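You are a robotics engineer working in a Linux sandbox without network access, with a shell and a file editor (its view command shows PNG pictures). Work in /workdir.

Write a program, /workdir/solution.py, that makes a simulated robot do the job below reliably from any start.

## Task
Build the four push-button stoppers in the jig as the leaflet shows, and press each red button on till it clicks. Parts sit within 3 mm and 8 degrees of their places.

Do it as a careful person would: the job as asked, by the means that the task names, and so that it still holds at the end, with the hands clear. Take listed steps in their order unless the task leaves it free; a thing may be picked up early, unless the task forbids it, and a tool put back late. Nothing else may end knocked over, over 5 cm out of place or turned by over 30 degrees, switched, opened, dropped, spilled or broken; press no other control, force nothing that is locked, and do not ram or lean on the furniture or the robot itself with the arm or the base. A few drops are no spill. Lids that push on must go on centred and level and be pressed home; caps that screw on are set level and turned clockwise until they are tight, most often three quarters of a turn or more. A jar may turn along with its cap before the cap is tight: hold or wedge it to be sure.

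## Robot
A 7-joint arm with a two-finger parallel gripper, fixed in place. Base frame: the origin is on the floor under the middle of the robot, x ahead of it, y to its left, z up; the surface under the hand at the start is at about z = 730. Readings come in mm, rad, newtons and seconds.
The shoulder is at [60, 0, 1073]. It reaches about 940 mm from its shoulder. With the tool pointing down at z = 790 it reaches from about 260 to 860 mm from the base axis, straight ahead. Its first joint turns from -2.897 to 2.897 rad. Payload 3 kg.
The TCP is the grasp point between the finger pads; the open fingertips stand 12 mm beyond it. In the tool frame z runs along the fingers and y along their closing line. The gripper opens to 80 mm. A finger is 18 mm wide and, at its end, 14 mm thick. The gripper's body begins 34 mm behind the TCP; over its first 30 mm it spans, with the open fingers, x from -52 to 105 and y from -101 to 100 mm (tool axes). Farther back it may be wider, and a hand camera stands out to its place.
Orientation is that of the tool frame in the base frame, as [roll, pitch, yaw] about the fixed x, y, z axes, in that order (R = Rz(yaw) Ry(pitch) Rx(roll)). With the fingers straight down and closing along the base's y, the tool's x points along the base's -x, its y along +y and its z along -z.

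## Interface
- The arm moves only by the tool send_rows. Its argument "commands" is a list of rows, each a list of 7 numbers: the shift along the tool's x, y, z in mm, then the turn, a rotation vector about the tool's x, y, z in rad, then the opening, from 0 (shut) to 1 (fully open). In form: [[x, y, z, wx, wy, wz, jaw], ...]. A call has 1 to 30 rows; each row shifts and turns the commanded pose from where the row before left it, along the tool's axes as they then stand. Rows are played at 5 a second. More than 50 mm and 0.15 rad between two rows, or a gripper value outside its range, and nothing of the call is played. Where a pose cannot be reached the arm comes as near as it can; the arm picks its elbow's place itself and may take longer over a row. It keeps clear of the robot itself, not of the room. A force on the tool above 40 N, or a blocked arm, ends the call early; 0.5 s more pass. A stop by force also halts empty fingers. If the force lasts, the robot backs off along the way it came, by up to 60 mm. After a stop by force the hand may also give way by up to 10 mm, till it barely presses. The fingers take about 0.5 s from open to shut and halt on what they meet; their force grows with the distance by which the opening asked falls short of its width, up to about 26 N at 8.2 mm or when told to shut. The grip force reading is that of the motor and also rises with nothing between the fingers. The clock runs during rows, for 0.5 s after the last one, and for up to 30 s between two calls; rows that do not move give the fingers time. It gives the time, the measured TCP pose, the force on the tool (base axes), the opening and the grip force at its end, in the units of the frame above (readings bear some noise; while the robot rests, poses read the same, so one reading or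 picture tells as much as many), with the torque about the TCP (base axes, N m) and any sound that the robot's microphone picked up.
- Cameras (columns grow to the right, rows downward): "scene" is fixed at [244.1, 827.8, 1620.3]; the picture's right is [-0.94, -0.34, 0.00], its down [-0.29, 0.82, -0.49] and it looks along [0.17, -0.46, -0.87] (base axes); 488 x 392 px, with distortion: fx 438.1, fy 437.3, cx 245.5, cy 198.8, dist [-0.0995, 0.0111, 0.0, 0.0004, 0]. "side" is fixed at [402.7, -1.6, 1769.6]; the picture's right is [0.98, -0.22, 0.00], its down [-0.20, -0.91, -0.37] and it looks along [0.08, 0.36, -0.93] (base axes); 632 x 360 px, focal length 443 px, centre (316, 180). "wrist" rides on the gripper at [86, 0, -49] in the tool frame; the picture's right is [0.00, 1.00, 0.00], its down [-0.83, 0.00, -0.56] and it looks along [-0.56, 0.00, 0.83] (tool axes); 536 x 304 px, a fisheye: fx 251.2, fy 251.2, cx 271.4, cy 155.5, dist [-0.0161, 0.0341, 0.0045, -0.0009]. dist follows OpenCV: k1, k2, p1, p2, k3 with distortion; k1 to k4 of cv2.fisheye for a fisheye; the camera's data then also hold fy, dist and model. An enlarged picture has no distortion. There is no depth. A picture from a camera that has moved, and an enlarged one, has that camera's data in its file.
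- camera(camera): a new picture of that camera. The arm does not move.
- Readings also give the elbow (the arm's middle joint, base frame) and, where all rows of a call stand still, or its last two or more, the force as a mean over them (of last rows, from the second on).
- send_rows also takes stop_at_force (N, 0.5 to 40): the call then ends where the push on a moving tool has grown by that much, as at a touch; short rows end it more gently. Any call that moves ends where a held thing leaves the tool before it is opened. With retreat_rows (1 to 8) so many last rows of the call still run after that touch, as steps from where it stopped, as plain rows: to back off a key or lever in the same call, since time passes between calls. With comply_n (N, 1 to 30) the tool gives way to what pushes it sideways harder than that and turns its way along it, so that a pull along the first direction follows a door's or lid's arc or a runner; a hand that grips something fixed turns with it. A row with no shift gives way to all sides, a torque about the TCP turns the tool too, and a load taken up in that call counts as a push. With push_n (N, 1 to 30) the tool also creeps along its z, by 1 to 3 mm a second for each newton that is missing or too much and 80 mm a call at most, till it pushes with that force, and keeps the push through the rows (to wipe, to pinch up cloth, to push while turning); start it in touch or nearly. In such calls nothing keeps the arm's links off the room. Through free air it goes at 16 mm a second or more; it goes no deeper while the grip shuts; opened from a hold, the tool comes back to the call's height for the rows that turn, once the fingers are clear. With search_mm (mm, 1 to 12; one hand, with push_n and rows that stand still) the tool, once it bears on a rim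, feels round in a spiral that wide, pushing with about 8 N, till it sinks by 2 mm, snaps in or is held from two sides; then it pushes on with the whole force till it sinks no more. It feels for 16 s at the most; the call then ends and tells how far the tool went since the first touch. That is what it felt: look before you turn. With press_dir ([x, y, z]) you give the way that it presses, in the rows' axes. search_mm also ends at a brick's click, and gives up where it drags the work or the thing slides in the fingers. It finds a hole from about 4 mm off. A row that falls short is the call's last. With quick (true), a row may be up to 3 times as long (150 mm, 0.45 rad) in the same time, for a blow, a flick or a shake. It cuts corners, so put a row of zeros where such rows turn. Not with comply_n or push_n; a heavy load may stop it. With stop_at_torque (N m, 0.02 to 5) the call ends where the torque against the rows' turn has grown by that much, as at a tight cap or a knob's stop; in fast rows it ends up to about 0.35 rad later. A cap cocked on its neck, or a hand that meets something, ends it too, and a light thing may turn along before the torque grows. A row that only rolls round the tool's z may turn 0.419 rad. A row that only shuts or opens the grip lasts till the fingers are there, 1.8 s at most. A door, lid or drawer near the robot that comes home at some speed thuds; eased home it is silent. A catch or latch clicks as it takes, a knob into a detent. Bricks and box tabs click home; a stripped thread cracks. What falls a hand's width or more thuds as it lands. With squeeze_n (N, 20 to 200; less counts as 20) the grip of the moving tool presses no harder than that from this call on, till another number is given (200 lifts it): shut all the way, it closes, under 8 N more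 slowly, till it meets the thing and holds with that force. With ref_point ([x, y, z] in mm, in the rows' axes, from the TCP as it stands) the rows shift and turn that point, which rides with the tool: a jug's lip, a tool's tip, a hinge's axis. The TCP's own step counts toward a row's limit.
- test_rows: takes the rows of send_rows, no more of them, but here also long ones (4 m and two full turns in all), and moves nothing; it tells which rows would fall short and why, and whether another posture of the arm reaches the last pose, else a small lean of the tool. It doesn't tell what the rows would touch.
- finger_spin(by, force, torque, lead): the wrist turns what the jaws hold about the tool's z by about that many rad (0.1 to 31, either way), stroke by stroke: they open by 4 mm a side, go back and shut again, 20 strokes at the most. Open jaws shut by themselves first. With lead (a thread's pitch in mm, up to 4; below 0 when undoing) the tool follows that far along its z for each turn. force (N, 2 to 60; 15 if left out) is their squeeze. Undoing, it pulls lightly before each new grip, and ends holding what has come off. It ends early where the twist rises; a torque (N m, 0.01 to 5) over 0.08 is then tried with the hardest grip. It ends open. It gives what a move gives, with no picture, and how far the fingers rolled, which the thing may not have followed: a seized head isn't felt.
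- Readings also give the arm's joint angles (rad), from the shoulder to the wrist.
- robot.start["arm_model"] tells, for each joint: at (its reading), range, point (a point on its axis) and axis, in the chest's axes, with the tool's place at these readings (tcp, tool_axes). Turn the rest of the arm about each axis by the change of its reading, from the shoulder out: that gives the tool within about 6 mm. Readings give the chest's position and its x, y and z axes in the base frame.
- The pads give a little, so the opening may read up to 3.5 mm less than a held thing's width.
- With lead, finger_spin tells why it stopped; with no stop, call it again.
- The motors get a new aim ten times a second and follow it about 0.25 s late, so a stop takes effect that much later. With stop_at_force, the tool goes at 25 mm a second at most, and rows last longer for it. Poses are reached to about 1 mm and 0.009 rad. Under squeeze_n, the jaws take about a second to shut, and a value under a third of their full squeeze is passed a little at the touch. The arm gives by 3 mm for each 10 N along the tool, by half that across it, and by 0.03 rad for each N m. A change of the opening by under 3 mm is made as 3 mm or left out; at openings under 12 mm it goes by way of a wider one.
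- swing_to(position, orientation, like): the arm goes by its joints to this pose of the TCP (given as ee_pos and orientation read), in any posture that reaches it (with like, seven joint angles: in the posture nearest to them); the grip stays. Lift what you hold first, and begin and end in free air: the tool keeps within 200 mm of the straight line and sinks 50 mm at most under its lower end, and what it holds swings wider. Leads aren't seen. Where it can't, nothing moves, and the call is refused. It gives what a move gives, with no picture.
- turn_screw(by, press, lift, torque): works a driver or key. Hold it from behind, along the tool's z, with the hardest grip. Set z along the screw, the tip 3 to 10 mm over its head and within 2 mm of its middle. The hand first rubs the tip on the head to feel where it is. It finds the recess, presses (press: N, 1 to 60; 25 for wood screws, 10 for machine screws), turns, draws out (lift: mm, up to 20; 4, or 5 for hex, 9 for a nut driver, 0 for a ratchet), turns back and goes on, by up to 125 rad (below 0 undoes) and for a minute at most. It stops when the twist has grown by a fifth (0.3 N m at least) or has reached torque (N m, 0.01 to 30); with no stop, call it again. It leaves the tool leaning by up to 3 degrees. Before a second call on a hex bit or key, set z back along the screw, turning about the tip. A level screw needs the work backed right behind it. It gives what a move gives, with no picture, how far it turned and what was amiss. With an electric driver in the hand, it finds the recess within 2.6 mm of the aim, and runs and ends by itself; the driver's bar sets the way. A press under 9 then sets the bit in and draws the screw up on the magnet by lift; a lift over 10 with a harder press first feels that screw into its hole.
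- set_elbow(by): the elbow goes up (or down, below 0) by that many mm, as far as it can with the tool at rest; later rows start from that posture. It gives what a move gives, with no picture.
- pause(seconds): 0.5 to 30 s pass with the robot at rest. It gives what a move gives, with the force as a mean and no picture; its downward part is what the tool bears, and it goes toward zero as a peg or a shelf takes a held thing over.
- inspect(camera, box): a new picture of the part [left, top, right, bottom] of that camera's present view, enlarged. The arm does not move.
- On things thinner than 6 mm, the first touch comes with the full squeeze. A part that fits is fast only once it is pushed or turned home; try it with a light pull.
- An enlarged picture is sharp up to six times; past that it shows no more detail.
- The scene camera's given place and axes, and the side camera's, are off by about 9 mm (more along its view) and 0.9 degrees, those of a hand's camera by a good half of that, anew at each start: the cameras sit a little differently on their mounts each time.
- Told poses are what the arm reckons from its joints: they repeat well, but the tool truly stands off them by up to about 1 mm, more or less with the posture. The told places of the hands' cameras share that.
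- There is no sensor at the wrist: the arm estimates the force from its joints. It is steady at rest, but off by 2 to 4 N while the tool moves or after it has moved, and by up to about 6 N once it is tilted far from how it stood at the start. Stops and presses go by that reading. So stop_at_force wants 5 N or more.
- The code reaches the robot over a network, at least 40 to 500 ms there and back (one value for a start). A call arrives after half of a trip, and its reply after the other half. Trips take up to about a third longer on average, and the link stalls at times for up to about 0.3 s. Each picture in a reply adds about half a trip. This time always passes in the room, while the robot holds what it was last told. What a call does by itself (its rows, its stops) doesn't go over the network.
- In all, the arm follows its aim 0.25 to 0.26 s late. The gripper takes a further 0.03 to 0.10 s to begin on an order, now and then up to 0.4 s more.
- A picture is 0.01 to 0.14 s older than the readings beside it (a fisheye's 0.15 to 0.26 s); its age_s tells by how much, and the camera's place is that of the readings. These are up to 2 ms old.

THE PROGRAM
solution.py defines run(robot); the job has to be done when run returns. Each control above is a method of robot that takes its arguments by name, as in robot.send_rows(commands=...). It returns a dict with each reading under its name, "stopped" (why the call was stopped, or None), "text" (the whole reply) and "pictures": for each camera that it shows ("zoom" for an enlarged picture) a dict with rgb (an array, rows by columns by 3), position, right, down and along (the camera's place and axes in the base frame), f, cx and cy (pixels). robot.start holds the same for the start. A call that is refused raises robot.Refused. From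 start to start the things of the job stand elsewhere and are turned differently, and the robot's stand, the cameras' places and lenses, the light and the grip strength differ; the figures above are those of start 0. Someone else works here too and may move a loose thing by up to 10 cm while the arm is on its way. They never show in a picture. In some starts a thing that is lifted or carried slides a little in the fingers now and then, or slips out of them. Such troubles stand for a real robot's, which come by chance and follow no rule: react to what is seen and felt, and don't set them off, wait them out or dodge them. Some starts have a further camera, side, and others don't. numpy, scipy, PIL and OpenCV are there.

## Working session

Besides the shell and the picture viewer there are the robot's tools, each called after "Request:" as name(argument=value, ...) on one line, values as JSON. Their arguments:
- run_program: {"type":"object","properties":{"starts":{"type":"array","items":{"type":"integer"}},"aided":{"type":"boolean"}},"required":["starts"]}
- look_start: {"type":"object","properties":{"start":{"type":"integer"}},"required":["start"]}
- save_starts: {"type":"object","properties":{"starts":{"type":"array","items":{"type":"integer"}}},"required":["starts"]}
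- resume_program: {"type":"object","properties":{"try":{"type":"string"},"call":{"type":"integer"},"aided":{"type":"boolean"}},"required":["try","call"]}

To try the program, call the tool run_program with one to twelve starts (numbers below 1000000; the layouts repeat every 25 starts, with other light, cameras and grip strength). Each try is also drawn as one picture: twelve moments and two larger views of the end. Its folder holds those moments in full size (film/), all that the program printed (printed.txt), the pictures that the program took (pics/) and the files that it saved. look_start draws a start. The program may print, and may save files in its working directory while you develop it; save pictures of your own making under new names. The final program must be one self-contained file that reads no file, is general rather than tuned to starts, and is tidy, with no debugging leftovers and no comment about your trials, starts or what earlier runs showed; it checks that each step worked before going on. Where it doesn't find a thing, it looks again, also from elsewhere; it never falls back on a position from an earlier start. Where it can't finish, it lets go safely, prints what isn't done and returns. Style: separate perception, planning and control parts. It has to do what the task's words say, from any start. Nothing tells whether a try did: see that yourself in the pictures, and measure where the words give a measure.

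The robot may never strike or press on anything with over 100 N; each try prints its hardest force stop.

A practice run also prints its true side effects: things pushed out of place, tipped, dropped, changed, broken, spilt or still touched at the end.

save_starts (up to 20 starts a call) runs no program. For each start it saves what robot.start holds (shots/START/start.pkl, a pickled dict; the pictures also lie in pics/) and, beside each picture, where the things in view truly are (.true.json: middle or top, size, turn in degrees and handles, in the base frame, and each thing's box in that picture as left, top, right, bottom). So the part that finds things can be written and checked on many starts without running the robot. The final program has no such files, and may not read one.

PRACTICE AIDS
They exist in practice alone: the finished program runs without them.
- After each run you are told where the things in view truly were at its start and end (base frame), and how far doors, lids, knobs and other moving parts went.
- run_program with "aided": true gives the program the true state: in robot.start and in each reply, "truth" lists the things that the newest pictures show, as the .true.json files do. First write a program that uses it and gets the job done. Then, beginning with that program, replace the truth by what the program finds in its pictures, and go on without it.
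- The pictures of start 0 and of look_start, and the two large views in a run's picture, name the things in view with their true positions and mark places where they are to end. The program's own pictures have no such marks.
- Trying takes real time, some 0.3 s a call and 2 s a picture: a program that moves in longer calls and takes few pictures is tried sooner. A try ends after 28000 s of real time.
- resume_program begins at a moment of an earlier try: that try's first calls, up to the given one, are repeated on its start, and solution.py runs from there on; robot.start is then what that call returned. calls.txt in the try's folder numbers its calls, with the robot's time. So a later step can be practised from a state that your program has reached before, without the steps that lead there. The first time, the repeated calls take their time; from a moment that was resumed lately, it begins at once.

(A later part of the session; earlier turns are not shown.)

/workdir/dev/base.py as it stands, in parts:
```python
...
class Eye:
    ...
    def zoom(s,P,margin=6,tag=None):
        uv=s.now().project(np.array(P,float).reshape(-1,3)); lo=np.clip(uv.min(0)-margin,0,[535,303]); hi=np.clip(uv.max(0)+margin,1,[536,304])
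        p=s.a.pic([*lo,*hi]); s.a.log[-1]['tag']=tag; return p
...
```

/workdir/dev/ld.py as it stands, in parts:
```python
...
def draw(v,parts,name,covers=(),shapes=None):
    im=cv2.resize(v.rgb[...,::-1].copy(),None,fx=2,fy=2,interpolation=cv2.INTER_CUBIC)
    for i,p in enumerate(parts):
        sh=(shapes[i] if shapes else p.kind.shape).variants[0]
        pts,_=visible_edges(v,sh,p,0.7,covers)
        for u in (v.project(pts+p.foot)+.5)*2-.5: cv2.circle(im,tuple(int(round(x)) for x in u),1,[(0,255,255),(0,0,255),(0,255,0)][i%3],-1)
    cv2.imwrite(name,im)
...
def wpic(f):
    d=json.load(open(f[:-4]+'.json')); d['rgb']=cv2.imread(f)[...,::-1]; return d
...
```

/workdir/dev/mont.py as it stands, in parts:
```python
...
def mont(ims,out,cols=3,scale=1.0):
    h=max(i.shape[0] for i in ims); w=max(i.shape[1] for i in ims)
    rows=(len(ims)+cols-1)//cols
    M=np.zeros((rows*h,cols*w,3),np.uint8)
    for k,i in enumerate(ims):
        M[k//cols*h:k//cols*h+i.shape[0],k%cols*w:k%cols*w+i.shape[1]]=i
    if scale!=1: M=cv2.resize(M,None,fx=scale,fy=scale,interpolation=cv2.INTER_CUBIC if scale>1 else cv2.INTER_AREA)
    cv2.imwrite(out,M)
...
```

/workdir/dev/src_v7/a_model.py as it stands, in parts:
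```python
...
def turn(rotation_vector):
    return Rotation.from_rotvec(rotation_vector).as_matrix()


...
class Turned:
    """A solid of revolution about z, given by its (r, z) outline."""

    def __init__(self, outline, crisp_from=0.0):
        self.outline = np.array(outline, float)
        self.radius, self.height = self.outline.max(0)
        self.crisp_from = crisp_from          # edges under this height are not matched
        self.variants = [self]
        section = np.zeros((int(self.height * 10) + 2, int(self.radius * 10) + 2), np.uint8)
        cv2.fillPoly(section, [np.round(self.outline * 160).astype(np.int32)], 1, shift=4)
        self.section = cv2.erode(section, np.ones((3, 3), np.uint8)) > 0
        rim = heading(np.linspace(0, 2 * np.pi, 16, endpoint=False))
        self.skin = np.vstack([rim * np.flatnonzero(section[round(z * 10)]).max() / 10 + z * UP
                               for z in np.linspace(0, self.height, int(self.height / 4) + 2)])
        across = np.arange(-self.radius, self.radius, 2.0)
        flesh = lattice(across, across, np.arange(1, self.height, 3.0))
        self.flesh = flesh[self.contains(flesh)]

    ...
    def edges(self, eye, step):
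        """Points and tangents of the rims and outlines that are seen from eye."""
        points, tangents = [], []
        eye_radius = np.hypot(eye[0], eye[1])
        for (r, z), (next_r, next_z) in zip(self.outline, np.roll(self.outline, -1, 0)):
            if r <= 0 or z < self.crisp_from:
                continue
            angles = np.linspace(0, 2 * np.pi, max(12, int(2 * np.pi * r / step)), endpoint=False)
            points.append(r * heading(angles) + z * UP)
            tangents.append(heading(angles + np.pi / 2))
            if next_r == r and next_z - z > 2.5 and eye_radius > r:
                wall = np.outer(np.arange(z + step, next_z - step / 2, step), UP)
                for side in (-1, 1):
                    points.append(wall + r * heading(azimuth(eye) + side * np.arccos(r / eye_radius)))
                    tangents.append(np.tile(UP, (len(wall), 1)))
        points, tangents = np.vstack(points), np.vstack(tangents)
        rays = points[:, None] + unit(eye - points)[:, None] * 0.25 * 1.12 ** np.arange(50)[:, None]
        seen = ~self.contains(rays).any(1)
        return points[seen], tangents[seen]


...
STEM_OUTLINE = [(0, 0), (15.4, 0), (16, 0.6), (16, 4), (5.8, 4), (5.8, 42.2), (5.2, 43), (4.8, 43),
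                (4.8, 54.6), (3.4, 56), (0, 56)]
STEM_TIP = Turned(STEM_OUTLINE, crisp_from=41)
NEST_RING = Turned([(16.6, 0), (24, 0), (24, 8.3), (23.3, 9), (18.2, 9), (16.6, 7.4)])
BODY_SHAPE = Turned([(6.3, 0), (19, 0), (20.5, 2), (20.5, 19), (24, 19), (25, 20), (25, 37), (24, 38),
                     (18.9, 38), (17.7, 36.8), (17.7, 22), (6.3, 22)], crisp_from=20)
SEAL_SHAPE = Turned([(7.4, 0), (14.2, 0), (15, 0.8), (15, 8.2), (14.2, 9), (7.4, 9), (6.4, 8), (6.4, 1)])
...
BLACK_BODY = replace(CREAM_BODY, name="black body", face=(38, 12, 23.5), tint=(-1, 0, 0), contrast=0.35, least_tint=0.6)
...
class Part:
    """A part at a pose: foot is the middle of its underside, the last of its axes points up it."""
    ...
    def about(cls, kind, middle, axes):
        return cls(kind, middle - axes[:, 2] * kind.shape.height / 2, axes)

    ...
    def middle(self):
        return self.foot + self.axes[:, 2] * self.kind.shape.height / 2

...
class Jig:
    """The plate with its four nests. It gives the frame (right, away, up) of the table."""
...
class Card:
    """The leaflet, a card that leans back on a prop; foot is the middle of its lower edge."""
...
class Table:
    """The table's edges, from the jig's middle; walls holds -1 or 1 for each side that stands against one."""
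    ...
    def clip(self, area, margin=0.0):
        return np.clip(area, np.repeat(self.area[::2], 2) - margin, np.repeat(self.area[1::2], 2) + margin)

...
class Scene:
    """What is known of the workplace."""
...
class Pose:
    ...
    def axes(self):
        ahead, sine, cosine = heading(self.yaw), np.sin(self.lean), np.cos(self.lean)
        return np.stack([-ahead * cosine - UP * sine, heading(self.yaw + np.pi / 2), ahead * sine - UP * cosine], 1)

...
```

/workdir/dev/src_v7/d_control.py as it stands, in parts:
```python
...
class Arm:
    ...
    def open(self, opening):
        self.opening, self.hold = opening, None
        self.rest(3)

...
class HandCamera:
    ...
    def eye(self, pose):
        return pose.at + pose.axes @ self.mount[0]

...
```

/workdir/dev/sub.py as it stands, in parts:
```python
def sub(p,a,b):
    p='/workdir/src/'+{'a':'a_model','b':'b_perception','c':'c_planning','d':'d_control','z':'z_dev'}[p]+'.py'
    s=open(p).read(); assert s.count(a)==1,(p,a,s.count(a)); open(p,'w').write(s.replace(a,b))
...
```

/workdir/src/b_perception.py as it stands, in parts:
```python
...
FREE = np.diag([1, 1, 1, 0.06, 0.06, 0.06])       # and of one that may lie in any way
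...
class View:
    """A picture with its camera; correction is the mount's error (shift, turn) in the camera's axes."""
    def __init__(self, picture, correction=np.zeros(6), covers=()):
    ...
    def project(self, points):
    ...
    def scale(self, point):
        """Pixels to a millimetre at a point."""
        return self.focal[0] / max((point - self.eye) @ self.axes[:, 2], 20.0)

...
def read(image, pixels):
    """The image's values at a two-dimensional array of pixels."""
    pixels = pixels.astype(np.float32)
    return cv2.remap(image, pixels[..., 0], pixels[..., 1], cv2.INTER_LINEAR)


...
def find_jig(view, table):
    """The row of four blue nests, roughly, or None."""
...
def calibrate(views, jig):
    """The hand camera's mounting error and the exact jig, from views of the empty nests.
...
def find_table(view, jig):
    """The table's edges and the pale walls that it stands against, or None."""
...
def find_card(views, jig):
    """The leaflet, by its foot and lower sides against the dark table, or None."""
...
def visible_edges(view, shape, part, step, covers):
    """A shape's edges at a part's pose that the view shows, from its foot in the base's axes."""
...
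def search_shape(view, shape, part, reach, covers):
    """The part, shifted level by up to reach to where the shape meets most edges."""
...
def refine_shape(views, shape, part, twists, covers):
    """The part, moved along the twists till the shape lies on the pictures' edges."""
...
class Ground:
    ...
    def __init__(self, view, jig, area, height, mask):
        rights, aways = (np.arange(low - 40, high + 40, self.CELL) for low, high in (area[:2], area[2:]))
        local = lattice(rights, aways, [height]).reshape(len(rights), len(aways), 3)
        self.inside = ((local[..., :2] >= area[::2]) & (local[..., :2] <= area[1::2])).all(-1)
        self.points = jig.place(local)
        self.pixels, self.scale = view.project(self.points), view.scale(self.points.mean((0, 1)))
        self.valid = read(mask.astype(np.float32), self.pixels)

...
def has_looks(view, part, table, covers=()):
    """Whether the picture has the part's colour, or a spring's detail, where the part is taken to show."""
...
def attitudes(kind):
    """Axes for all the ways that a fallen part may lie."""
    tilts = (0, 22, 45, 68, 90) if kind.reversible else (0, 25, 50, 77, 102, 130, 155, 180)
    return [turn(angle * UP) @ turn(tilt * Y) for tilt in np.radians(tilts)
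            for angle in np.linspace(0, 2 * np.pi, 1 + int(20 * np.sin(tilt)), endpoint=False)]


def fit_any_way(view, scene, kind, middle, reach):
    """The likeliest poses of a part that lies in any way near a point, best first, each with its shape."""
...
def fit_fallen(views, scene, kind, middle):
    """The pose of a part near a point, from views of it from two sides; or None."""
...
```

View /tmp/m.png

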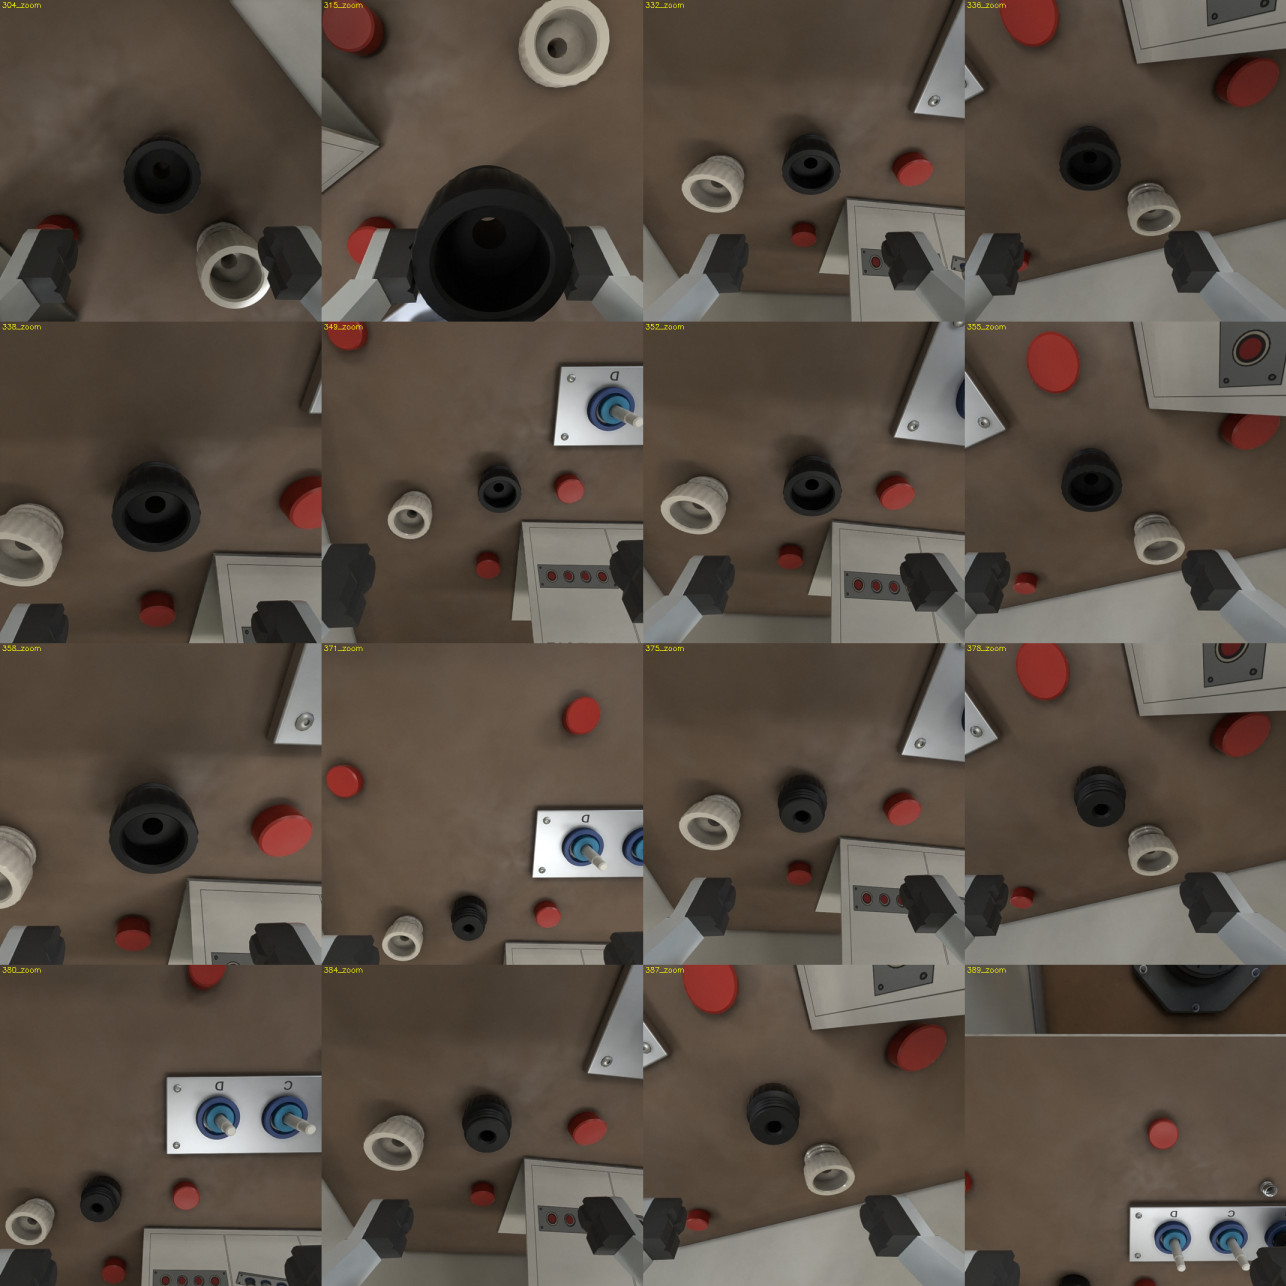

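```bash
cd /workdir; cat src/z_dev.py; ls dev; cat dev/ld.py; cat dev/sub.py
```

```text
# ------------------------------------------------------------------ dev wrapper
import re as _re, time as _time, traceback as _tb, pickle as _pk, os as _os
_LOG = open('log.txt', 'w'); _N = [0]; _DEPTH = [0]; _CUR = [None]; _TRUTH = []; _LAST = [None]; _KEEP = []
def _log(*a): print(' ' * _DEPTH[0], *a, file=_LOG, flush=True)
def _f(x):
    if isinstance(x, Part): return f"<{x.kind.name} {x.foot.round(1).tolist()} ax{x.axes[:, 2].round(2).tolist() if x.axes[2, 2] < 0.9995 else ''} s{x.score:.2f}>"
    if isinstance(x, Pose): return f"<P {x.at.round(1).tolist()} y{np.degrees(x.yaw):.0f} l{np.degrees(x.lean):.0f}>"
    if isinstance(x, Grasp): return f"<G {_f(x.part)} {_f(x.pose)} o{x.opening:.0f} r{x.room:.1f}>"
    if isinstance(x, (Kind, Nest)): return x.name
    if isinstance(x, Table): return str(x)
    if isinstance(x, (list, tuple)): return '[' + ', '.join(_f(i) for i in x) + ']'
    if isinstance(x, np.ndarray): return str(x.round(2).tolist()) if x.size < 10 else 'arr'
    if isinstance(x, (float, np.floating)): return f'{x:.2f}'
    if isinstance(x, (int, str, bool, np.bool_, type(None))): return str(x)
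    return type(x).__name__
class _Spy:
    def __init__(s, r): s.r = r; s.start = r.start; s.Refused = r.Refused
    def __getattr__(s, n):
        f = getattr(s.r, n)
        def g(**k):
            l = f(**k); _N[0] += 1
            if n in ('inspect', 'camera'): _TRUTH[:] = l.get('truth') or []
            if n == 'send_rows': _LAST[0] = l
            if n == 'send_rows':
                lines = [t[:150] for t in l['text'].split('\n') if not _re.match(r'(clock|ee_pos|orientation|ft_force|mean force|torque|grip_|joint|elbow|chest|stops so)', t)]
                _log(f"#{_N[0]} t{l['clock']} n{len(k['commands'])}", {a: b for a, b in k.items() if a != 'commands'} or '', l['ee_pos'], 'F', l['ft_force'], 'w', l['grip_width'], l['grip_force'], *lines, *(['Q', l['joint angles']] if abs(l['joint angles'][4]) > 1.6 else []))
            elif n == 'swing_to': _log(f'#{_N[0]}', n, np.round(np.array(l['ee_pos']) - k['position'], 1).tolist(), 'off', round(abs(np.array(l['joint angles']) - k['like']).max(), 2), l['joint angles'], *[t[:150] for t in l['text'].split('\n') if not _re.match(r'(clock|ee_pos|orientation|ft_force|mean force|torque|grip_|joint|elbow|chest|stops so)', t)])
            else: _log(f'#{_N[0]}', n)
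            return l
        return g
def _trace(cls, name):
    f = getattr(cls, name)
    def g(self, *a, **k):
        _log('>', name, _f(a)); _DEPTH[0] += 1
        try: r = f(self, *a, **k)
        except Exception as e:
            _DEPTH[0] -= 1; _log('!', name, repr(e)); raise
        _DEPTH[0] -= 1
        if r is not None: _log('<', name, _f(r))
        return r
    setattr(cls, name, g)
for _n, _v in list(vars(Builder).items()):
    if callable(_v) and not _n.startswith('_') and _n not in ('over_nest', 'note', 'rise', 'lacks'): _trace(Builder, _n)
_shoot = HandCamera.shoot
def _shoot2(self, *a, **k):
    v = _shoot(self, *a, **k); v.n = _N[0]; b = _CUR[0]; fr = _tb.extract_stack()
    v.truth = list(_TRUTH); v.why = [x.name for x in fr if x.name in vars(Builder)][-1]
    _os.makedirs('v', exist_ok=True); cv2.imwrite(f'v/{v.n:03d}_{v.why}.png', v.rgb[..., ::-1])
    P = lambda p: (p.kind.name, p.foot, p.axes, p.score)
    _KEEP.append(dict(n=v.n, truth=v.truth, q=self.arm.reply['joint angles'], why=v.why, told=v.told, focal=v.focal, centre=v.centre, corr=self.correction, pose=vars(self.arm.pose), width=self.arm.width,
                      hold=self.arm.hold and (self.arm.hold.kind.name, self.arm.hold.foot, self.arm.hold.axes),
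                      scene=b.scene and dict(jig=(b.scene.jig.origin, b.scene.jig.facing), table=vars(b.scene.table), card=(b.scene.card.foot, b.scene.card.facing), loose=[P(p) for p in b.scene.loose],
                                             nests=[(n.axis, [P(p) for p in n.parts]) for n in b.scene.jig.nests])))
    return v
HandCamera.shoot = _shoot2
_fit = fit_part
def fit_part(view, part, *a, **k):
    r = _fit(view, part, *a, **k)
    if _tb.extract_stack()[-2].name in (*vars(Builder), 'fit_seated', 'find_axis', 'fit_mapped'): _log('fit', _f(r), 'moved', _f(r.foot - part.foot), 'tip' if k.get('shape') else '', _true(r))
    return r
def _true(r):
    T = [t for t in _TRUTH if r.kind.name.split()[-1] == t['name'].split()[-1] and np.linalg.norm(np.array(t['centre']) - r.middle) < 25]
    return ' '.join(f"TRUE{(np.array(t['centre']) - r.middle).round(1).tolist()} {t.get('size')}" for t in T)
_fh = fit_held
def fit_held(view, e, tool):
    r = _fh(view, e, tool); _log('held', _f(r), 'moved', _f((r.middle - e.middle) @ tool), _true(r)); return r
_ff = fit_fallen
def fit_fallen(views, scene, kind, m):
    r = _ff(views, scene, kind, m); _log('fallen', _f(r), _true(r) if r else ''); return r
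_sp = suspect_places
def suspect_places(*a):
    r = _sp(*a); _log('suspects', _f(r)); return r
_cal = calibrate
def calibrate(views, jig):
    r = _cal(views, jig); _log('CAL', _f(r[0][:3]), _f(np.degrees(r[0][3:])), _f(r[1].origin), _f(np.degrees(r[1].facing)), _f(r[2])); return r
_init = Builder.__init__
def _init2(self, robot): _CUR[0] = self; _init(self, robot)
Builder.__init__ = _init2
_run = run
def run(robot):
    t = _time.time()
    try: _run(_Spy(robot))
    except Exception: _log(_tb.format_exc()); print(_tb.format_exc()[-600:])
    _pk.dump(_KEEP, open('views.pkl', 'wb')); _log('real', round(_time.time() - t), 'cpu', round(_time.process_time()))
base.py
cache.pkl
cal0.pkl
calib0.py
cam.py
camz.py
ends.py
exp1.py
exp10.py
exp11.py
exp12.py
exp2.py
exp3.py
exp4.py
exp5.py
exp6.py
exp7.py
exp8.py
exp9.py
fit.py
fk.py
kin.py
layouts.pkl
layouts.py
ld.py
leaf0.py
mont.py
prof.py
real.pkl
real.py
rep.py
show.sh
src_v2
src_v3
src_v4
src_v5
src_v6
src_v7
sub.py
t_blind.py
t_blind2.py
t_conf.py
t_cover.py
t_dbg.py
t_hold.py
t_perc.py
t_plan.py
t_post.py
t_stage.py
t_surv.py
t_wall.py
import sys,pickle,glob,json,time
exec(''.join(open(f'/workdir/src/{n}.py').read() for n in ('a_model','b_perception','c_planning')))
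sys.path.insert(0,'/workdir/dev'); from mont import mont
KN={k.name:k for k in KINDS}
def views(run):
    out={}
    for r in pickle.load(open(f'/workdir/runs/{run}/views.pkl','rb')):
        rgb=cv2.imread(f"/workdir/runs/{run}/v/{r['n']:03d}_{r['why']}.png")[...,::-1]
        p,A=r['told']; r['pic']=dict(rgb=rgb,f=r['focal'][0],fy=r['focal'][1],cx=r['centre'][0]+.5,cy=r['centre'][1]+.5,position=p,right=A[:,0],down=A[:,1],along=A[:,2]); out[r['n']]=r
    return out
def view_of(r): return View(r['pic'],r['corr'])
def draw(v,parts,name,covers=(),shapes=None):
    im=cv2.resize(v.rgb[...,::-1].copy(),None,fx=2,fy=2,interpolation=cv2.INTER_CUBIC)
    for i,p in enumerate(parts):
        sh=(shapes[i] if shapes else p.kind.shape).variants[0]
        pts,_=visible_edges(v,sh,p,0.7,covers)
        for u in (v.project(pts+p.foot)+.5)*2-.5: cv2.circle(im,tuple(int(round(x)) for x in u),1,[(0,255,255),(0,0,255),(0,255,0)][i%3],-1)
    cv2.imwrite(name,im)
def scene_in(r):
    s=r['scene']; sc=Scene(Jig(*s['jig']),Table(**s['table']),Card(*s['card']),[Part(KN[k],f,a,c) for k,f,a,c in s['loose']])
    for n,(ax,ps) in zip(sc.jig.nests,s['nests']): n.axis=ax; n.parts=[Part(KN[k],f,a,c) for k,f,a,c in ps]
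    return sc
def pose_in(r): return Pose(**{k:r['pose'][k] for k in('at','yaw','lean')})
def view_of(r): return View(r['pic'],r['corr'],[Block(pose_in(r),b) for b in finger_boxes(r['width'])])
def scene_in(r,V=None):
    s=r['scene']; t=dict(s['table']); t.setdefault('colour',None); sc=Scene(Jig(*s['jig']),Table(**t),Card(*s['card']),[Part(KN[k],f,a,c) for k,f,a,c in s['loose']])
    for n,(ax,ps) in zip(sc.jig.nests,s['nests']): n.axis=ax; n.parts=[Part(KN[k],f,a,c) for k,f,a,c in ps]
    return sc
def wpic(f):
    d=json.load(open(f[:-4]+'.json')); d['rgb']=cv2.imread(f)[...,::-1]; return d
def table_of(run,r): return find_table(View(wpic(sorted(glob.glob(f'/workdir/{run}/pics/*wrist.png'))[-1]),r['corr']),Jig(*r['scene']['jig']))
def truth_of(r): return [(t['name'],t['centre']) for t in r['truth']]
def sub(p,a,b):
    p='/workdir/src/'+{'a':'a_model','b':'b_perception','c':'c_planning','d':'d_control','z':'z_dev'}[p]+'.py'
    s=open(p).read(); assert s.count(a)==1,(p,a,s.count(a)); open(p,'w').write(s.replace(a,b))
def between(p,a,b,new):
    p='/workdir/src/'+{'a':'a_model','b':'b_perception','c':'c_planning','d':'d_control','z':'z_dev'}[p]+'.py'
    s=open(p).read(); assert s.count(a)==1,(p,a,s.count(a)); i=s.index(a); j=s.index(b,i); open(p,'w').write(s[:i]+new+s[j:])
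```

```bash
cd /workdir; cat > dev/clean.py <<'E'
exec(open('/workdir/dev/ld.py').read())
import os
def cpics(run):
    return {int(os.path.basename(f).split('_')[0]):f for f in glob.glob(f'/workdir/runs/{run}/pics/*zoom.png')}
def csetup(run):
    c=f'/tmp/setup_{run}.pkl'
    if os.path.exists(c):
        corr,o,fa,t,cd=pickle.load(open(c,'rb')); return corr,Scene(Jig(o,fa),Table(**t),Card(*cd))
    P=cpics(run); ns=sorted(P)
    W=sorted(glob.glob(f'/workdir/runs/{run}/pics/*wrist.png'))
    jig=find_jig(View(wpic(W[2])),730.)
    corr,jig,m=calibrate([View(wpic(P[n])) for n in ns[:6]],jig)
    table=find_table(View(wpic(W[3]),corr),jig)
    card=find_card([View(wpic(P[ns[6]]),corr)],jig)
    pickle.dump((corr,jig.origin,jig.facing,vars(table),(card.foot,card.facing)),open(c,'wb'))
    return corr,Scene(jig,table,card)
def cview(run,n,corr): return View(wpic(cpics(run)[n]),corr)
E
cat > /tmp/t1.py <<'E'
exec(open('/workdir/dev/clean.py').read())
R='032_start18'; corr,sc=csetup(R); print(corr,sc.jig.origin,sc.table)
true=Part.about(BLACK_BODY,np.array([731,258,sc.jig.table+19.]),turn(np.pi*X))
ims=[]
for pair in ((375,378),(384,387)):
    V=[cview(R,n,corr) for n in pair]
    f=refine_shape(V,BODY_SHAPE,true,FREE,[]); print('from truth',f.middle.round(1),f.axes[:,2].round(2),f.score,f.evidence,[has_looks(v,f,sc.table) for v in V])
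    for v in V:
        print([(p.middle.round().tolist(),p.axes[:,2].round(1).tolist(),round(p.score,2),round(p.evidence)) for p,_ in fit_any_way(v,sc,BLACK_BODY,true.middle,31)[:4]])
        draw(v,[f],'/tmp/d.png'); ims.append(cv2.imread('/tmp/d.png')[300:700,330:750]); ims.append(cv2.resize(np.clip(v.rgb[150:350,165:375,::-1]*3.0,0,255).astype(np.uint8),None,fx=2,fy=2))
    print(fit_fallen(V,sc,BLACK_BODY,true.middle))
mont(ims,'/tmp/m.png',4,0.8)
E
python3 /tmp/t1.py
```

```text
Traceback (most recent call last):
  File "/tmp/t1.py", line 2, in <module>
    R='032_start18'; corr,sc=csetup(R); print(corr,sc.jig.origin,sc.table)
                             ~~~~~~^^^
  File "<string>", line 15, in csetup
TypeError: vars() argument must have __dict__ attribute
```

View /tmp/m.png

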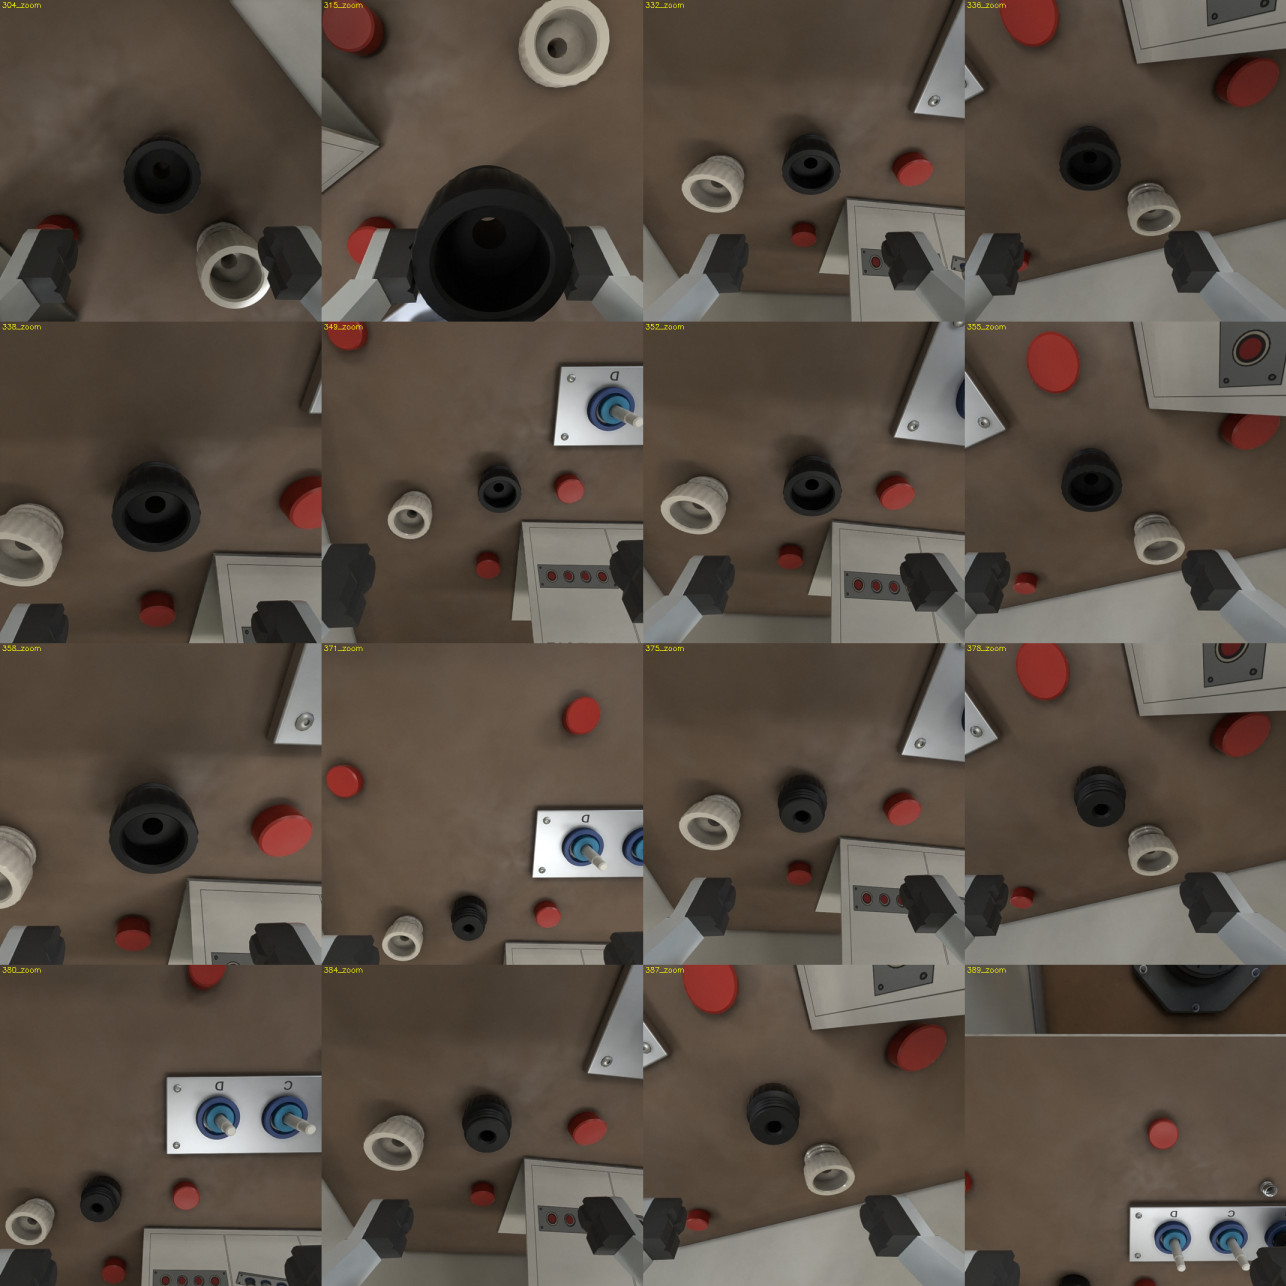

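```bash
cd /workdir; ls runs/032_start18/pics | grep -v json | head -20 | tr '\n' ' '; cat runs/032_start18/pics/0[23]*wrist.json
```

```text
000_scene.png 000_side.png 000_wrist.png 001_wrist.png 003_wrist.png 007_zoom.png 011_zoom.png 014_zoom.png 018_zoom.png 022_zoom.png 025_zoom.png 029_wrist.png 032_wrist.png 035_zoom.png 036_zoom.png 048_zoom.png 049_zoom.png 052_zoom.png 053_zoom.png 056_zoom.png {"position": [324.9, 207.8, 1113.5], "right": [-0.7082, 0.706, -0.0018], "down": [0.5838, 0.587, 0.5609], "along": [0.3972, 0.3961, -0.8278], "f": 251.2, "cx": 271.4, "cy": 155.5, "fy": 251.2, "dist": [-0.0161, 0.0341, 0.0045, -0.0009], "model": "fisheye", "age_s": 0.215}{"position": [300.5, 183.8, 1159.5], "right": [-0.7079, 0.7063, -0.0015], "down": [0.5842, 0.5866, 0.5609], "along": [0.397, 0.3961, -0.8279], "f": 251.2, "cx": 271.4, "cy": 155.5, "fy": 251.2, "dist": [-0.0161, 0.0341, 0.0045, -0.0009], "model": "fisheye", "age_s": 0.232}
```

```bash
cd /workdir; sed -i 's/wpic(W\[3\])/wpic(W[-1])/' dev/clean.py; rm /tmp/m.png; python3 /tmp/t1.py
```

```text
[-4.66056654e+00 -8.00317134e-01  1.52114386e+01  2.64841631e-03
  9.21365806e-03  6.48759820e-03] [481.11052883 364.5506275  730.08794681] Table(left=np.float64(-466.0), right=np.float64(463.0), near=np.float64(-252.0), far=330.0, walls=[1], colour=array([4.697896 , 4.5586653, 4.4272747], dtype=float32))
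from truth [731.4 257.7 750. ] [ 0.01 -0.   -1.  ] 0.7917485265225933 139.57999999999998 [np.True_, np.True_]
[([731.0, 257.0, 753.0], [-0.4, -0.7, 0.6], np.float64(0.49), 61), ([733.0, 250.0, 755.0], [-0.8, 0.0, 0.6], np.float64(0.48), 56), ([723.0, 260.0, 755.0], [0.0, -0.8, 0.6], np.float64(0.48), 56), ([730.0, 258.0, 753.0], [-0.6, -0.5, 0.6], np.float64(0.48), 54)]
[([726.0, 263.0, 751.0], [0.3, 0.3, 0.9], np.float64(0.5), 66), ([722.0, 259.0, 755.0], [0.3, 0.7, 0.6], np.float64(0.49), 56), ([730.0, 259.0, 753.0], [-0.5, 0.6, 0.6], np.float64(0.46), 44), ([730.0, 259.0, 753.0], [-0.2, 0.7, 0.7], np.float64(0.46), 44)]
None
from truth [731.1 257.6 750.6] [ 0.02 -0.01 -1.  ] 0.756 124.59999999999997 [np.True_, np.True_]
[([734.0, 249.0, 755.0], [-0.7, -0.1, 0.7], np.float64(0.51), 74), ([733.0, 250.0, 755.0], [-0.8, 0.0, 0.6], np.float64(0.49), 59), ([730.0, 258.0, 752.0], [-0.6, -0.5, 0.6], np.float64(0.47), 52), ([728.0, 263.0, 745.0], [0.3, -0.7, 0.6], np.float64(0.48), 51)]
[([730.0, 257.0, 752.0], [-0.2, 0.8, 0.6], np.float64(0.5), 67), ([726.0, 263.0, 751.0], [0.3, 0.2, 0.9], np.float64(0.49), 63), ([735.0, 262.0, 750.0], [-0.8, -0.0, 0.6], np.float64(0.46), 37), ([732.0, 258.0, 753.0], [-0.5, 0.6, 0.6], np.float64(0.45), 37)]
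None
```

```bash
cd /workdir; for f in exp9 exp10 exp11 exp12; do echo "== $f"; cat dev/$f.py | cut -c1-220; done; for r in runs/*/views.pkl; do d=$(dirname $r); echo -n "$(basename $d):$(ls $d/v | grep -c study) "; done
```

```text
== exp9

# ---- experiment: let parts fall on purpose while they are carried
_START = int(_re.findall(r'start(\d+)', _os.getcwd())[-1]) if 'start' in _os.getcwd() else -1
_RNG = np.random.default_rng(None)
_ARMED = [None]; _send = Arm.send
_NESTS, _SHARE, _P_NEST = 2, 1.0, 0.3
def _send2(self, rows, **o):
    fr = [x.name for x in _tb.extract_stack()]
    if self.hold and _ARMED[0] and 'insert' in fr and len(rows) > 3 and (('travel' in fr) if _ARMED[0] == 'carry' else ('travel' not in fr and 'press_on' not in fr)):
        k = int(_RNG.integers(1, len(rows) - 1)) if _ARMED[0] == 'nest' else int(len(rows) * _RNG.uniform(0.15, 1) ** 0.5) - 1
        how, _ARMED[0] = _ARMED[0], None
        rows = list(rows[:k + 2]); jaw = (self.hold.kind.width + 10) / 80
        self.robot.send_rows(commands=[[*map(float, r), 0.0 if i < k else jaw] for i, r in enumerate(rows)])
        at = np.array(_LAST[0]['ee_pos']); _log('INJ drop', how, self.hold.kind.name, 'at', _f(_CUR[0].scene.jig.local(at)))
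        self.reply = self.robot.send_rows(commands=[[0, 0, 0, 0, 0, 0, jaw]])
        kind = self.hold.kind; self.open(kind.width + 8); raise Dropped(kind)
    return _send(self, rows, **o)
Arm.send = _send2
def _build(self):
    undone = []
    for done, step in enumerate(self.steps):
        for nest, kind in list(zip(self.scene.jig.nests, step))[:_NESTS]:
            _ARMED[0] = ('nest' if _RNG.random() < _P_NEST else 'carry') if _RNG.random() < _SHARE else None
            reason = self.add(nest, kind) if len(nest.parts) == done else None
            if reason: undone.append(f"nest {nest.name} {kind.name} ({reason})")
    return undone or ['(experiment ok)']
Builder.build = _build
== exp10

def _job(robot):
    b = Builder(robot); arm = b.arm
    jig = b.calibrate_camera(b.locate_jig()); table = b.measure_table(jig); card, _ = b.read_leaflet(jig)
    b.scene = Scene(jig, table, card); b.steps = [[STEM] * 4]
    b.travel(Pose(jig.place([-200, -50, 200]), jig.facing)); ang = bearing(jig.place([-380, 150, 0]))
    for dy, lean in ((175, -45), (160, -45), (175, -35), (0, 35)):
        p0 = Pose(SHOULDER + 850 * heading(ang), ang + np.radians(dy), np.radians(lean)).at_height(830)
        b.travel(p0)
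        for ds in range(892, 935, 3):
            p = Pose(SHOULDER + ds * heading(ang), p0.yaw, p0.lean).at_height(830)
            along = p.axes[:, 2]; head = p.at - WRIST_BACK * along
            arm.move([p], 10); arm.settle(p, 0.5)
            P = Posture(p); w = np.linalg.norm(P.balls[5] - SHOULDER)
            e = arm.pose.at - p.at
            print(dy, lean, ds, 'wrist', round(w, 1), 'err', e.round(1), 'lean', round(np.degrees(arm.pose.lean), 1), 'q4', arm.reply['joint angles'][3], arm.reply['stopped'] and arm.reply['stopped'][:60])
            if np.linalg.norm(e) > 3: break
        arm.move([p0]); arm.raise_elbow()
    b.withdraw()
_run = _job
== exp11

_go = grasp_options
def _deep(scene, part, lean):
    O = list(_go(scene, part, lean))
    far = max(level_distance(g.pose.at, part.foot) for g, h in O)
    return [(g, h) for g, h in O if level_distance(g.pose.at, part.foot) > far - 0.1]
def _build(self):
    global grasp_options
    out = []
    for kinds, n in (((CREAM_BODY, BLACK_BODY), 2), ((BUTTON,), 2), ((STEM,), 1), ((SEAL,), 1), ((SPRING,), 1)):
        for part in sorted((p for p in self.scene.loose if p.kind in kinds), key=lambda p: -level_distance(p.foot, SHOULDER))[:n]:
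            part = min(self.scene.loose, key=lambda p: level_distance(p.foot, part.foot))
            grasp_options = _deep
            g = plan_grasp(self.scene, part, np.radians([-45, -52])); grasp_options = _go
            if not g: out.append(f'{part.kind.name} no plan'); continue
            try:
                ok = self.take(g)
                if ok: self.put_down()
                out.append(f'{part.kind.name} {ok} {_f(self.scene.loose[-1])}')
            except Trouble as t: out.append(f'{part.kind.name} {t!r}')
    return out
Builder.build = _build
== exp12

def _ideal(arm):
    pose = arm.pose; P = Posture(pose); q = list(arm.reply['joint angles'])
    wrist = P.balls[5]; left = unit(P.balls[6] - wrist); forearm = unit(wrist - P.balls[-1]); along = pose.axes[:, 2]
    q5 = np.arctan2(cross(P.aside, left) @ forearm, P.aside @ left)
    inward = cross(left, along)
    twist = np.arctan2(-pose.axes[:, 0] @ left, pose.axes[:, 0] @ inward)
    twist += 2 * np.pi * round((pose.yaw - bearing(pose.at) - twist) / (2 * np.pi))
    return [bearing(wrist), q[1], 0.0, q[3], float(q5), float(np.arccos(forearm @ along)), float(-twist)]
def _swing(robot, arm):
    like = _ideal(arm); t = arm.reply['clock']
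    print('now ', arm.reply['joint angles'], arm.reply['ee_pos'], '\nlike', np.round(like, 3).tolist())
    try:
        arm.reply = robot.swing_to(position=arm.reply['ee_pos'], orientation=arm.reply['orientation'], like=like)
        print('got ', arm.reply['joint angles'], arm.reply['ee_pos'], round(arm.reply['clock'] - t, 1), [l[:200] for l in arm.reply['text'].split('\n') if not _re.match(r'(clock|ee_pos|orientation|ft_force|mean force|tor
    except robot.Refused as e: print('refused', e)
def _job(robot):
    arm = Arm(robot); p = arm.pose
    _swing(robot, arm)
    for goal in (Pose(p.at + [-135, 46, 30], p.yaw - 1.3, p.lean), Pose(p.at + [-200, 46, 60], p.yaw - 3.1, 0.0), Pose(p.at + [-100, 46, 30], p.yaw, 0.0), Pose(p.at + [-100, 46, 30], p.yaw - 4, 0.0)):
        arm.move([goal]); _swing(robot, arm)
_run = _job
012_start0:0 013_start6:0 014_start10:0 014_start4:0 014_start6:0 015_start0:0 015_start1:0 015_start10:0 015_start2:0 015_start4:0 015_start6:0 016_start0:4 016_start2:16 016_start3:16 017_start0:14 017_start2:18 017_start3:10 017_start5:14 018_start7:40 018_start9:40 019_start0:96 019_start3:32 019_start5:10 019_start8:44 020_start1:42 020_start11:28 020_start2:20 020_start6:74 021_start11:4 021_start3:4 021_start5:6 021_start7:4 021_start8:2 021_start9:8 022_start25:2 022_start26:2 022_start27:0 022_start29:6 022_start31:12 022_start35:4 023_start3:0 024_start4:0 025_start4:0 026_start3:14 026_start4:10 027_start28:6 027_start51:4 027_start54:10 028_start28:0 029_start53:10 029_start56:6 029_start76:4 030_start30:6 030_start53:6 030_start79:6 030_start85:6 ls: cannot access 'runs/028_start28/v': No such file or directory
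```

```bash
cd /workdir; nproc; grep -h "fallen <" runs/*/log.txt | sed 's/^ *//' | python3 -c "
import sys,re,collections,numpy as np
C=collections.Counter()
for l in sys.stdin:
    m=re.match(r'fallen <([a-z ]+) \[[^]]*\] ax(\[[^]]*\])? s([0-9.]+)',l)
    az=eval(m[2])[2] if m[2] else 1
    t=np.degrees(np.arccos(az)); c='up' if t<10 else 'tilted' if t<65 else 'side' if t<115 else 'tilted-inv' if t<170 else 'inverted'
    C[m[1],c]+=1
for k in sorted(C): print(k,C[k])
"; grep -c "fallen None" runs/*/log.txt | grep -v ":0" | tr '\n' ' '
```

```text
2
('black body', 'side') 1
('black body', 'up') 23
('button', 'inverted') 1
('button', 'side') 37
('button', 'up') 40
('cream body', 'side') 13
('cream body', 'up') 19
('seal', 'side') 7
('seal', 'tilted') 2
('seal', 'up') 24
('spring', 'side') 4
('spring', 'tilted') 4
('spring', 'up') 33
('stem', 'side') 25
('stem', 'up') 29
runs/016_start2/log.txt:6 runs/016_start3/log.txt:1 runs/017_start0/log.txt:1 runs/017_start2/log.txt:2 runs/017_start3/log.txt:1 runs/017_start5/log.txt:1 runs/018_start7/log.txt:1 runs/019_start0/log.txt:4 runs/019_start3/log.txt:5 runs/019_start8/log.txt:8 runs/020_start1/log.txt:12 runs/020_start11/log.txt:2 runs/020_start2/log.txt:2 runs/020_start6/log.txt:22 
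```

```bash
cd /workdir; cat > /tmp/t2.py <<'E'
exec(open('/workdir/dev/clean.py').read())
R='032_start18'; corr,sc=csetup(R)
true=Part.about(BLACK_BODY,np.array([731.3,257.7,sc.jig.table+19.]),turn(np.pi*X))
full=Turned(BODY_SHAPE.outline)
ims=[]
for n in (494,378):
    v=cview(R,n,corr); u=v.project(true.middle).astype(int); h=int(36*v.scale(true.middle))
    crop=np.clip(v.rgb[u[1]-h:u[1]+h,u[0]-h:u[0]+h,::-1]*3.0,0,255).astype(np.uint8); k=500/(2*h)
    a=cv2.resize(crop,(500,500),interpolation=cv2.INTER_CUBIC); b=a.copy()
    for p in (v.project(visible_edges(v,full,true,1.2,[])[0]+true.foot)-(u-h)+.5)*k-.5: cv2.circle(b,tuple(int(round(x)) for x in p),1,(0,255,255),-1)
    ims+=[a,b]
mont(ims,'/tmp/m.png',2,0.9)
E
python3 /tmp/t2.py
```

```text
(no output)
```

View /tmp/m.png

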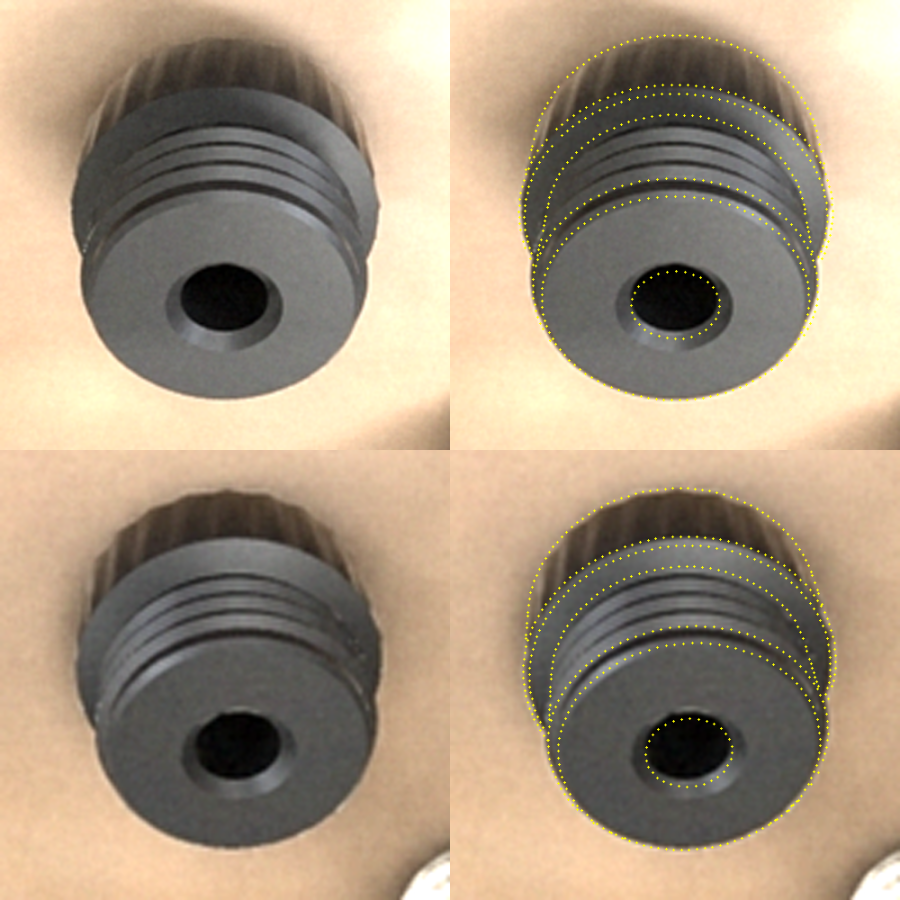

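```bash
cd /workdir; cat > /tmp/e.py <<'E'
exec(open('/workdir/dev/sub.py').read())
sub('a','''    def __init__(self, outline, crisp_from=0.0):
''','''    def __init__(self, outline, rough=(0, 0)):
''')
sub('a','''        self.crisp_from = crisp_from          # edges under this height are not matched
''','''        self.rough = rough          # edges between these heights are not matched, lower ones only from below
''')
sub('a','''            if r <= 0 or z < self.crisp_from:
''','''            if r <= 0 or (z < self.rough[1] and (z > self.rough[0] or eye[2] > 0)):
''')
sub('a','STEM_TIP = Turned(STEM_OUTLINE, crisp_from=41)','STEM_TIP = Turned(STEM_OUTLINE, rough=(0, 41))')
sub('a','''BODY_SHAPE = Turned([(6.3, 0), (19, 0), (20.5, 2), (20.5, 19), (24, 19), (25, 20), (25, 37), (24, 38),
                     (18.9, 38), (17.7, 36.8), (17.7, 22), (6.3, 22)], crisp_from=20)''','''BODY_SHAPE = Turned([(6.3, 2), (8.2, 0), (19.3, 0), (20.5, 2.1), (20.5, 19), (24, 19), (25, 20), (25, 37), (24, 38),
                     (18.9, 38), (17.7, 36.8), (17.7, 22), (6.3, 22)], rough=(2, 20))''')
E
python3 /tmp/e.py
cat > /tmp/t1.py <<'E'
exec(open('/workdir/dev/clean.py').read())
R='032_start18'; corr,sc=csetup(R)
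true=Part.about(BLACK_BODY,np.array([731,258,sc.jig.table+19.]),turn(np.pi*X))
for pair in ((375,378),(384,387),(499,502),(508,511)):
    V=[cview(R,n,corr) for n in pair]
    f=refine_shape(V,BODY_SHAPE,true,FREE,[]); print('from truth',f.middle.round(1),f.axes[:,2].round(2),f.score,f.evidence,[has_looks(v,f,sc.table) for v in V])
    for v in V:
        tries=sorted([search_shape(v,BODY_SHAPE,Part.about(BLACK_BODY,true.middle+[3,2,5],a),31,[]) for a in attitudes(BLACK_BODY)],key=lambda p:-p.evidence)
        print('coarse',[(i,round(p.score,2),round(p.evidence)) for i,p in enumerate(tries) if p.tilt>3 or i<2])
        print([(p.axes[:,2].round(1).tolist(),float(round(p.score,2)),round(p.evidence)) for p,_ in fit_any_way(v,sc,BLACK_BODY,true.middle+[3,2,5],31)[:4]])
    t=time.time(); r=fit_fallen(V,sc,BLACK_BODY,true.middle+[3,2,5]); print(r and (r.middle.round(1),r.axes[:,2].round(2),r.score),time.time()-t)
E
python3 /tmp/t1.py
```

```text
from truth [731.5 257.5 749.1] [ 0.02 -0.01 -1.  ] 0.7990950226244344 308.7 [np.True_, np.True_]
coarse [(0, np.float64(0.53), 103), (1, np.float64(0.51), 99), (4, np.float64(0.66), 93)]
[([0.0, -0.0, -1.0], 0.89, 187), ([-0.7, -0.0, 0.7], 0.52, 79), ([0.0, -0.7, 0.7], 0.51, 77), ([-0.7, -0.1, 0.7], 0.49, 60)]
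coarse [(0, np.float64(0.53), 106), (1, np.float64(0.52), 101), (9, np.float64(0.64), 85)]
[([0.0, -0.0, -1.0], 0.84, 171), ([-0.7, 0.2, 0.7], 0.52, 79), ([0.2, 0.7, 0.7], 0.5, 70), ([0.3, 0.7, 0.7], 0.48, 52)]
(array([731.5, 257.5, 749.1]), array([ 0.02, -0.01, -1.  ]), np.float64(0.7954337899543379)) 8.92014193534851
from truth [731.3 257.5 749.5] [ 0.02 -0.02 -1.  ] 0.7843494085532302 295.67999999999995 [np.True_, np.True_]
coarse [(0, np.float64(0.53), 102), (1, np.float64(0.52), 99), (5, np.float64(0.68), 95)]
[([0.0, -0.0, -1.0], 0.91, 195), ([-0.7, -0.1, 0.7], 0.53, 91), ([0.1, -0.7, 0.7], 0.52, 83), ([-0.8, -0.0, 0.6], 0.47, 49)]
coarse [(0, np.float64(0.71), 103), (1, np.float64(0.52), 99)]
[([0.0, -0.0, -1.0], 0.85, 176), ([0.3, 0.3, 0.9], 0.5, 67), ([-0.7, 0.2, 0.7], 0.5, 66), ([-0.2, 0.8, 0.6], 0.48, 59)]
(array([731.3, 257.4, 749.5]), array([ 0.02, -0.02, -1.  ]), np.float64(0.7887067395264117)) 9.182875394821167
from truth [731.3 257.5 749.4] [ 0.02 -0.02 -1.  ] 0.7841530054644809 295.25999999999993 [np.True_, np.True_]
coarse [(0, np.float64(0.52), 102), (1, np.float64(0.52), 101), (3, np.float64(0.68), 97)]
[([0.0, -0.0, -1.0], 0.89, 191), ([-0.7, -0.1, 0.7], 0.53, 87), ([0.1, -0.7, 0.7], 0.51, 78), ([-0.8, -0.0, 0.6], 0.49, 62)]
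coarse [(0, np.float64(0.7), 100), (1, np.float64(0.52), 99)]
[([0.0, -0.0, -1.0], 0.87, 183), ([0.3, 0.3, 0.9], 0.51, 76), ([-0.7, 0.2, 0.7], 0.51, 73), ([0.3, 0.7, 0.7], 0.49, 63)]
(array([731.3, 257.5, 749.4]), array([ 0.02, -0.02, -1.  ]), np.float64(0.7801094890510949)) 9.105408191680908
from truth [731.4 257.5 749.2] [ 0.02 -0.01 -1.  ] 0.810126582278481 317.52 [np.True_, np.True_]
coarse [(0, np.float64(0.53), 103), (1, np.float64(0.53), 102), (5, np.float64(0.67), 93)]
[([0.0, -0.0, -1.0], 0.9, 190), ([-0.7, -0.1, 0.7], 0.53, 88), ([0.1, -0.7, 0.7], 0.52, 80), ([-0.6, -0.5, 0.6], 0.49, 60)]
coarse [(0, np.float64(0.71), 104), (1, np.float64(0.51), 97)]
[([0.0, -0.0, -1.0], 0.83, 169), ([0.3, 0.3, 0.9], 0.5, 67), ([-0.7, 0.2, 0.7], 0.49, 63), ([0.3, 0.7, 0.7], 0.49, 62)]
(array([731.4, 257.5, 749.2]), array([ 0.02, -0.01, -1.  ]), np.float64(0.8027027027027027)) 9.318984031677246
```

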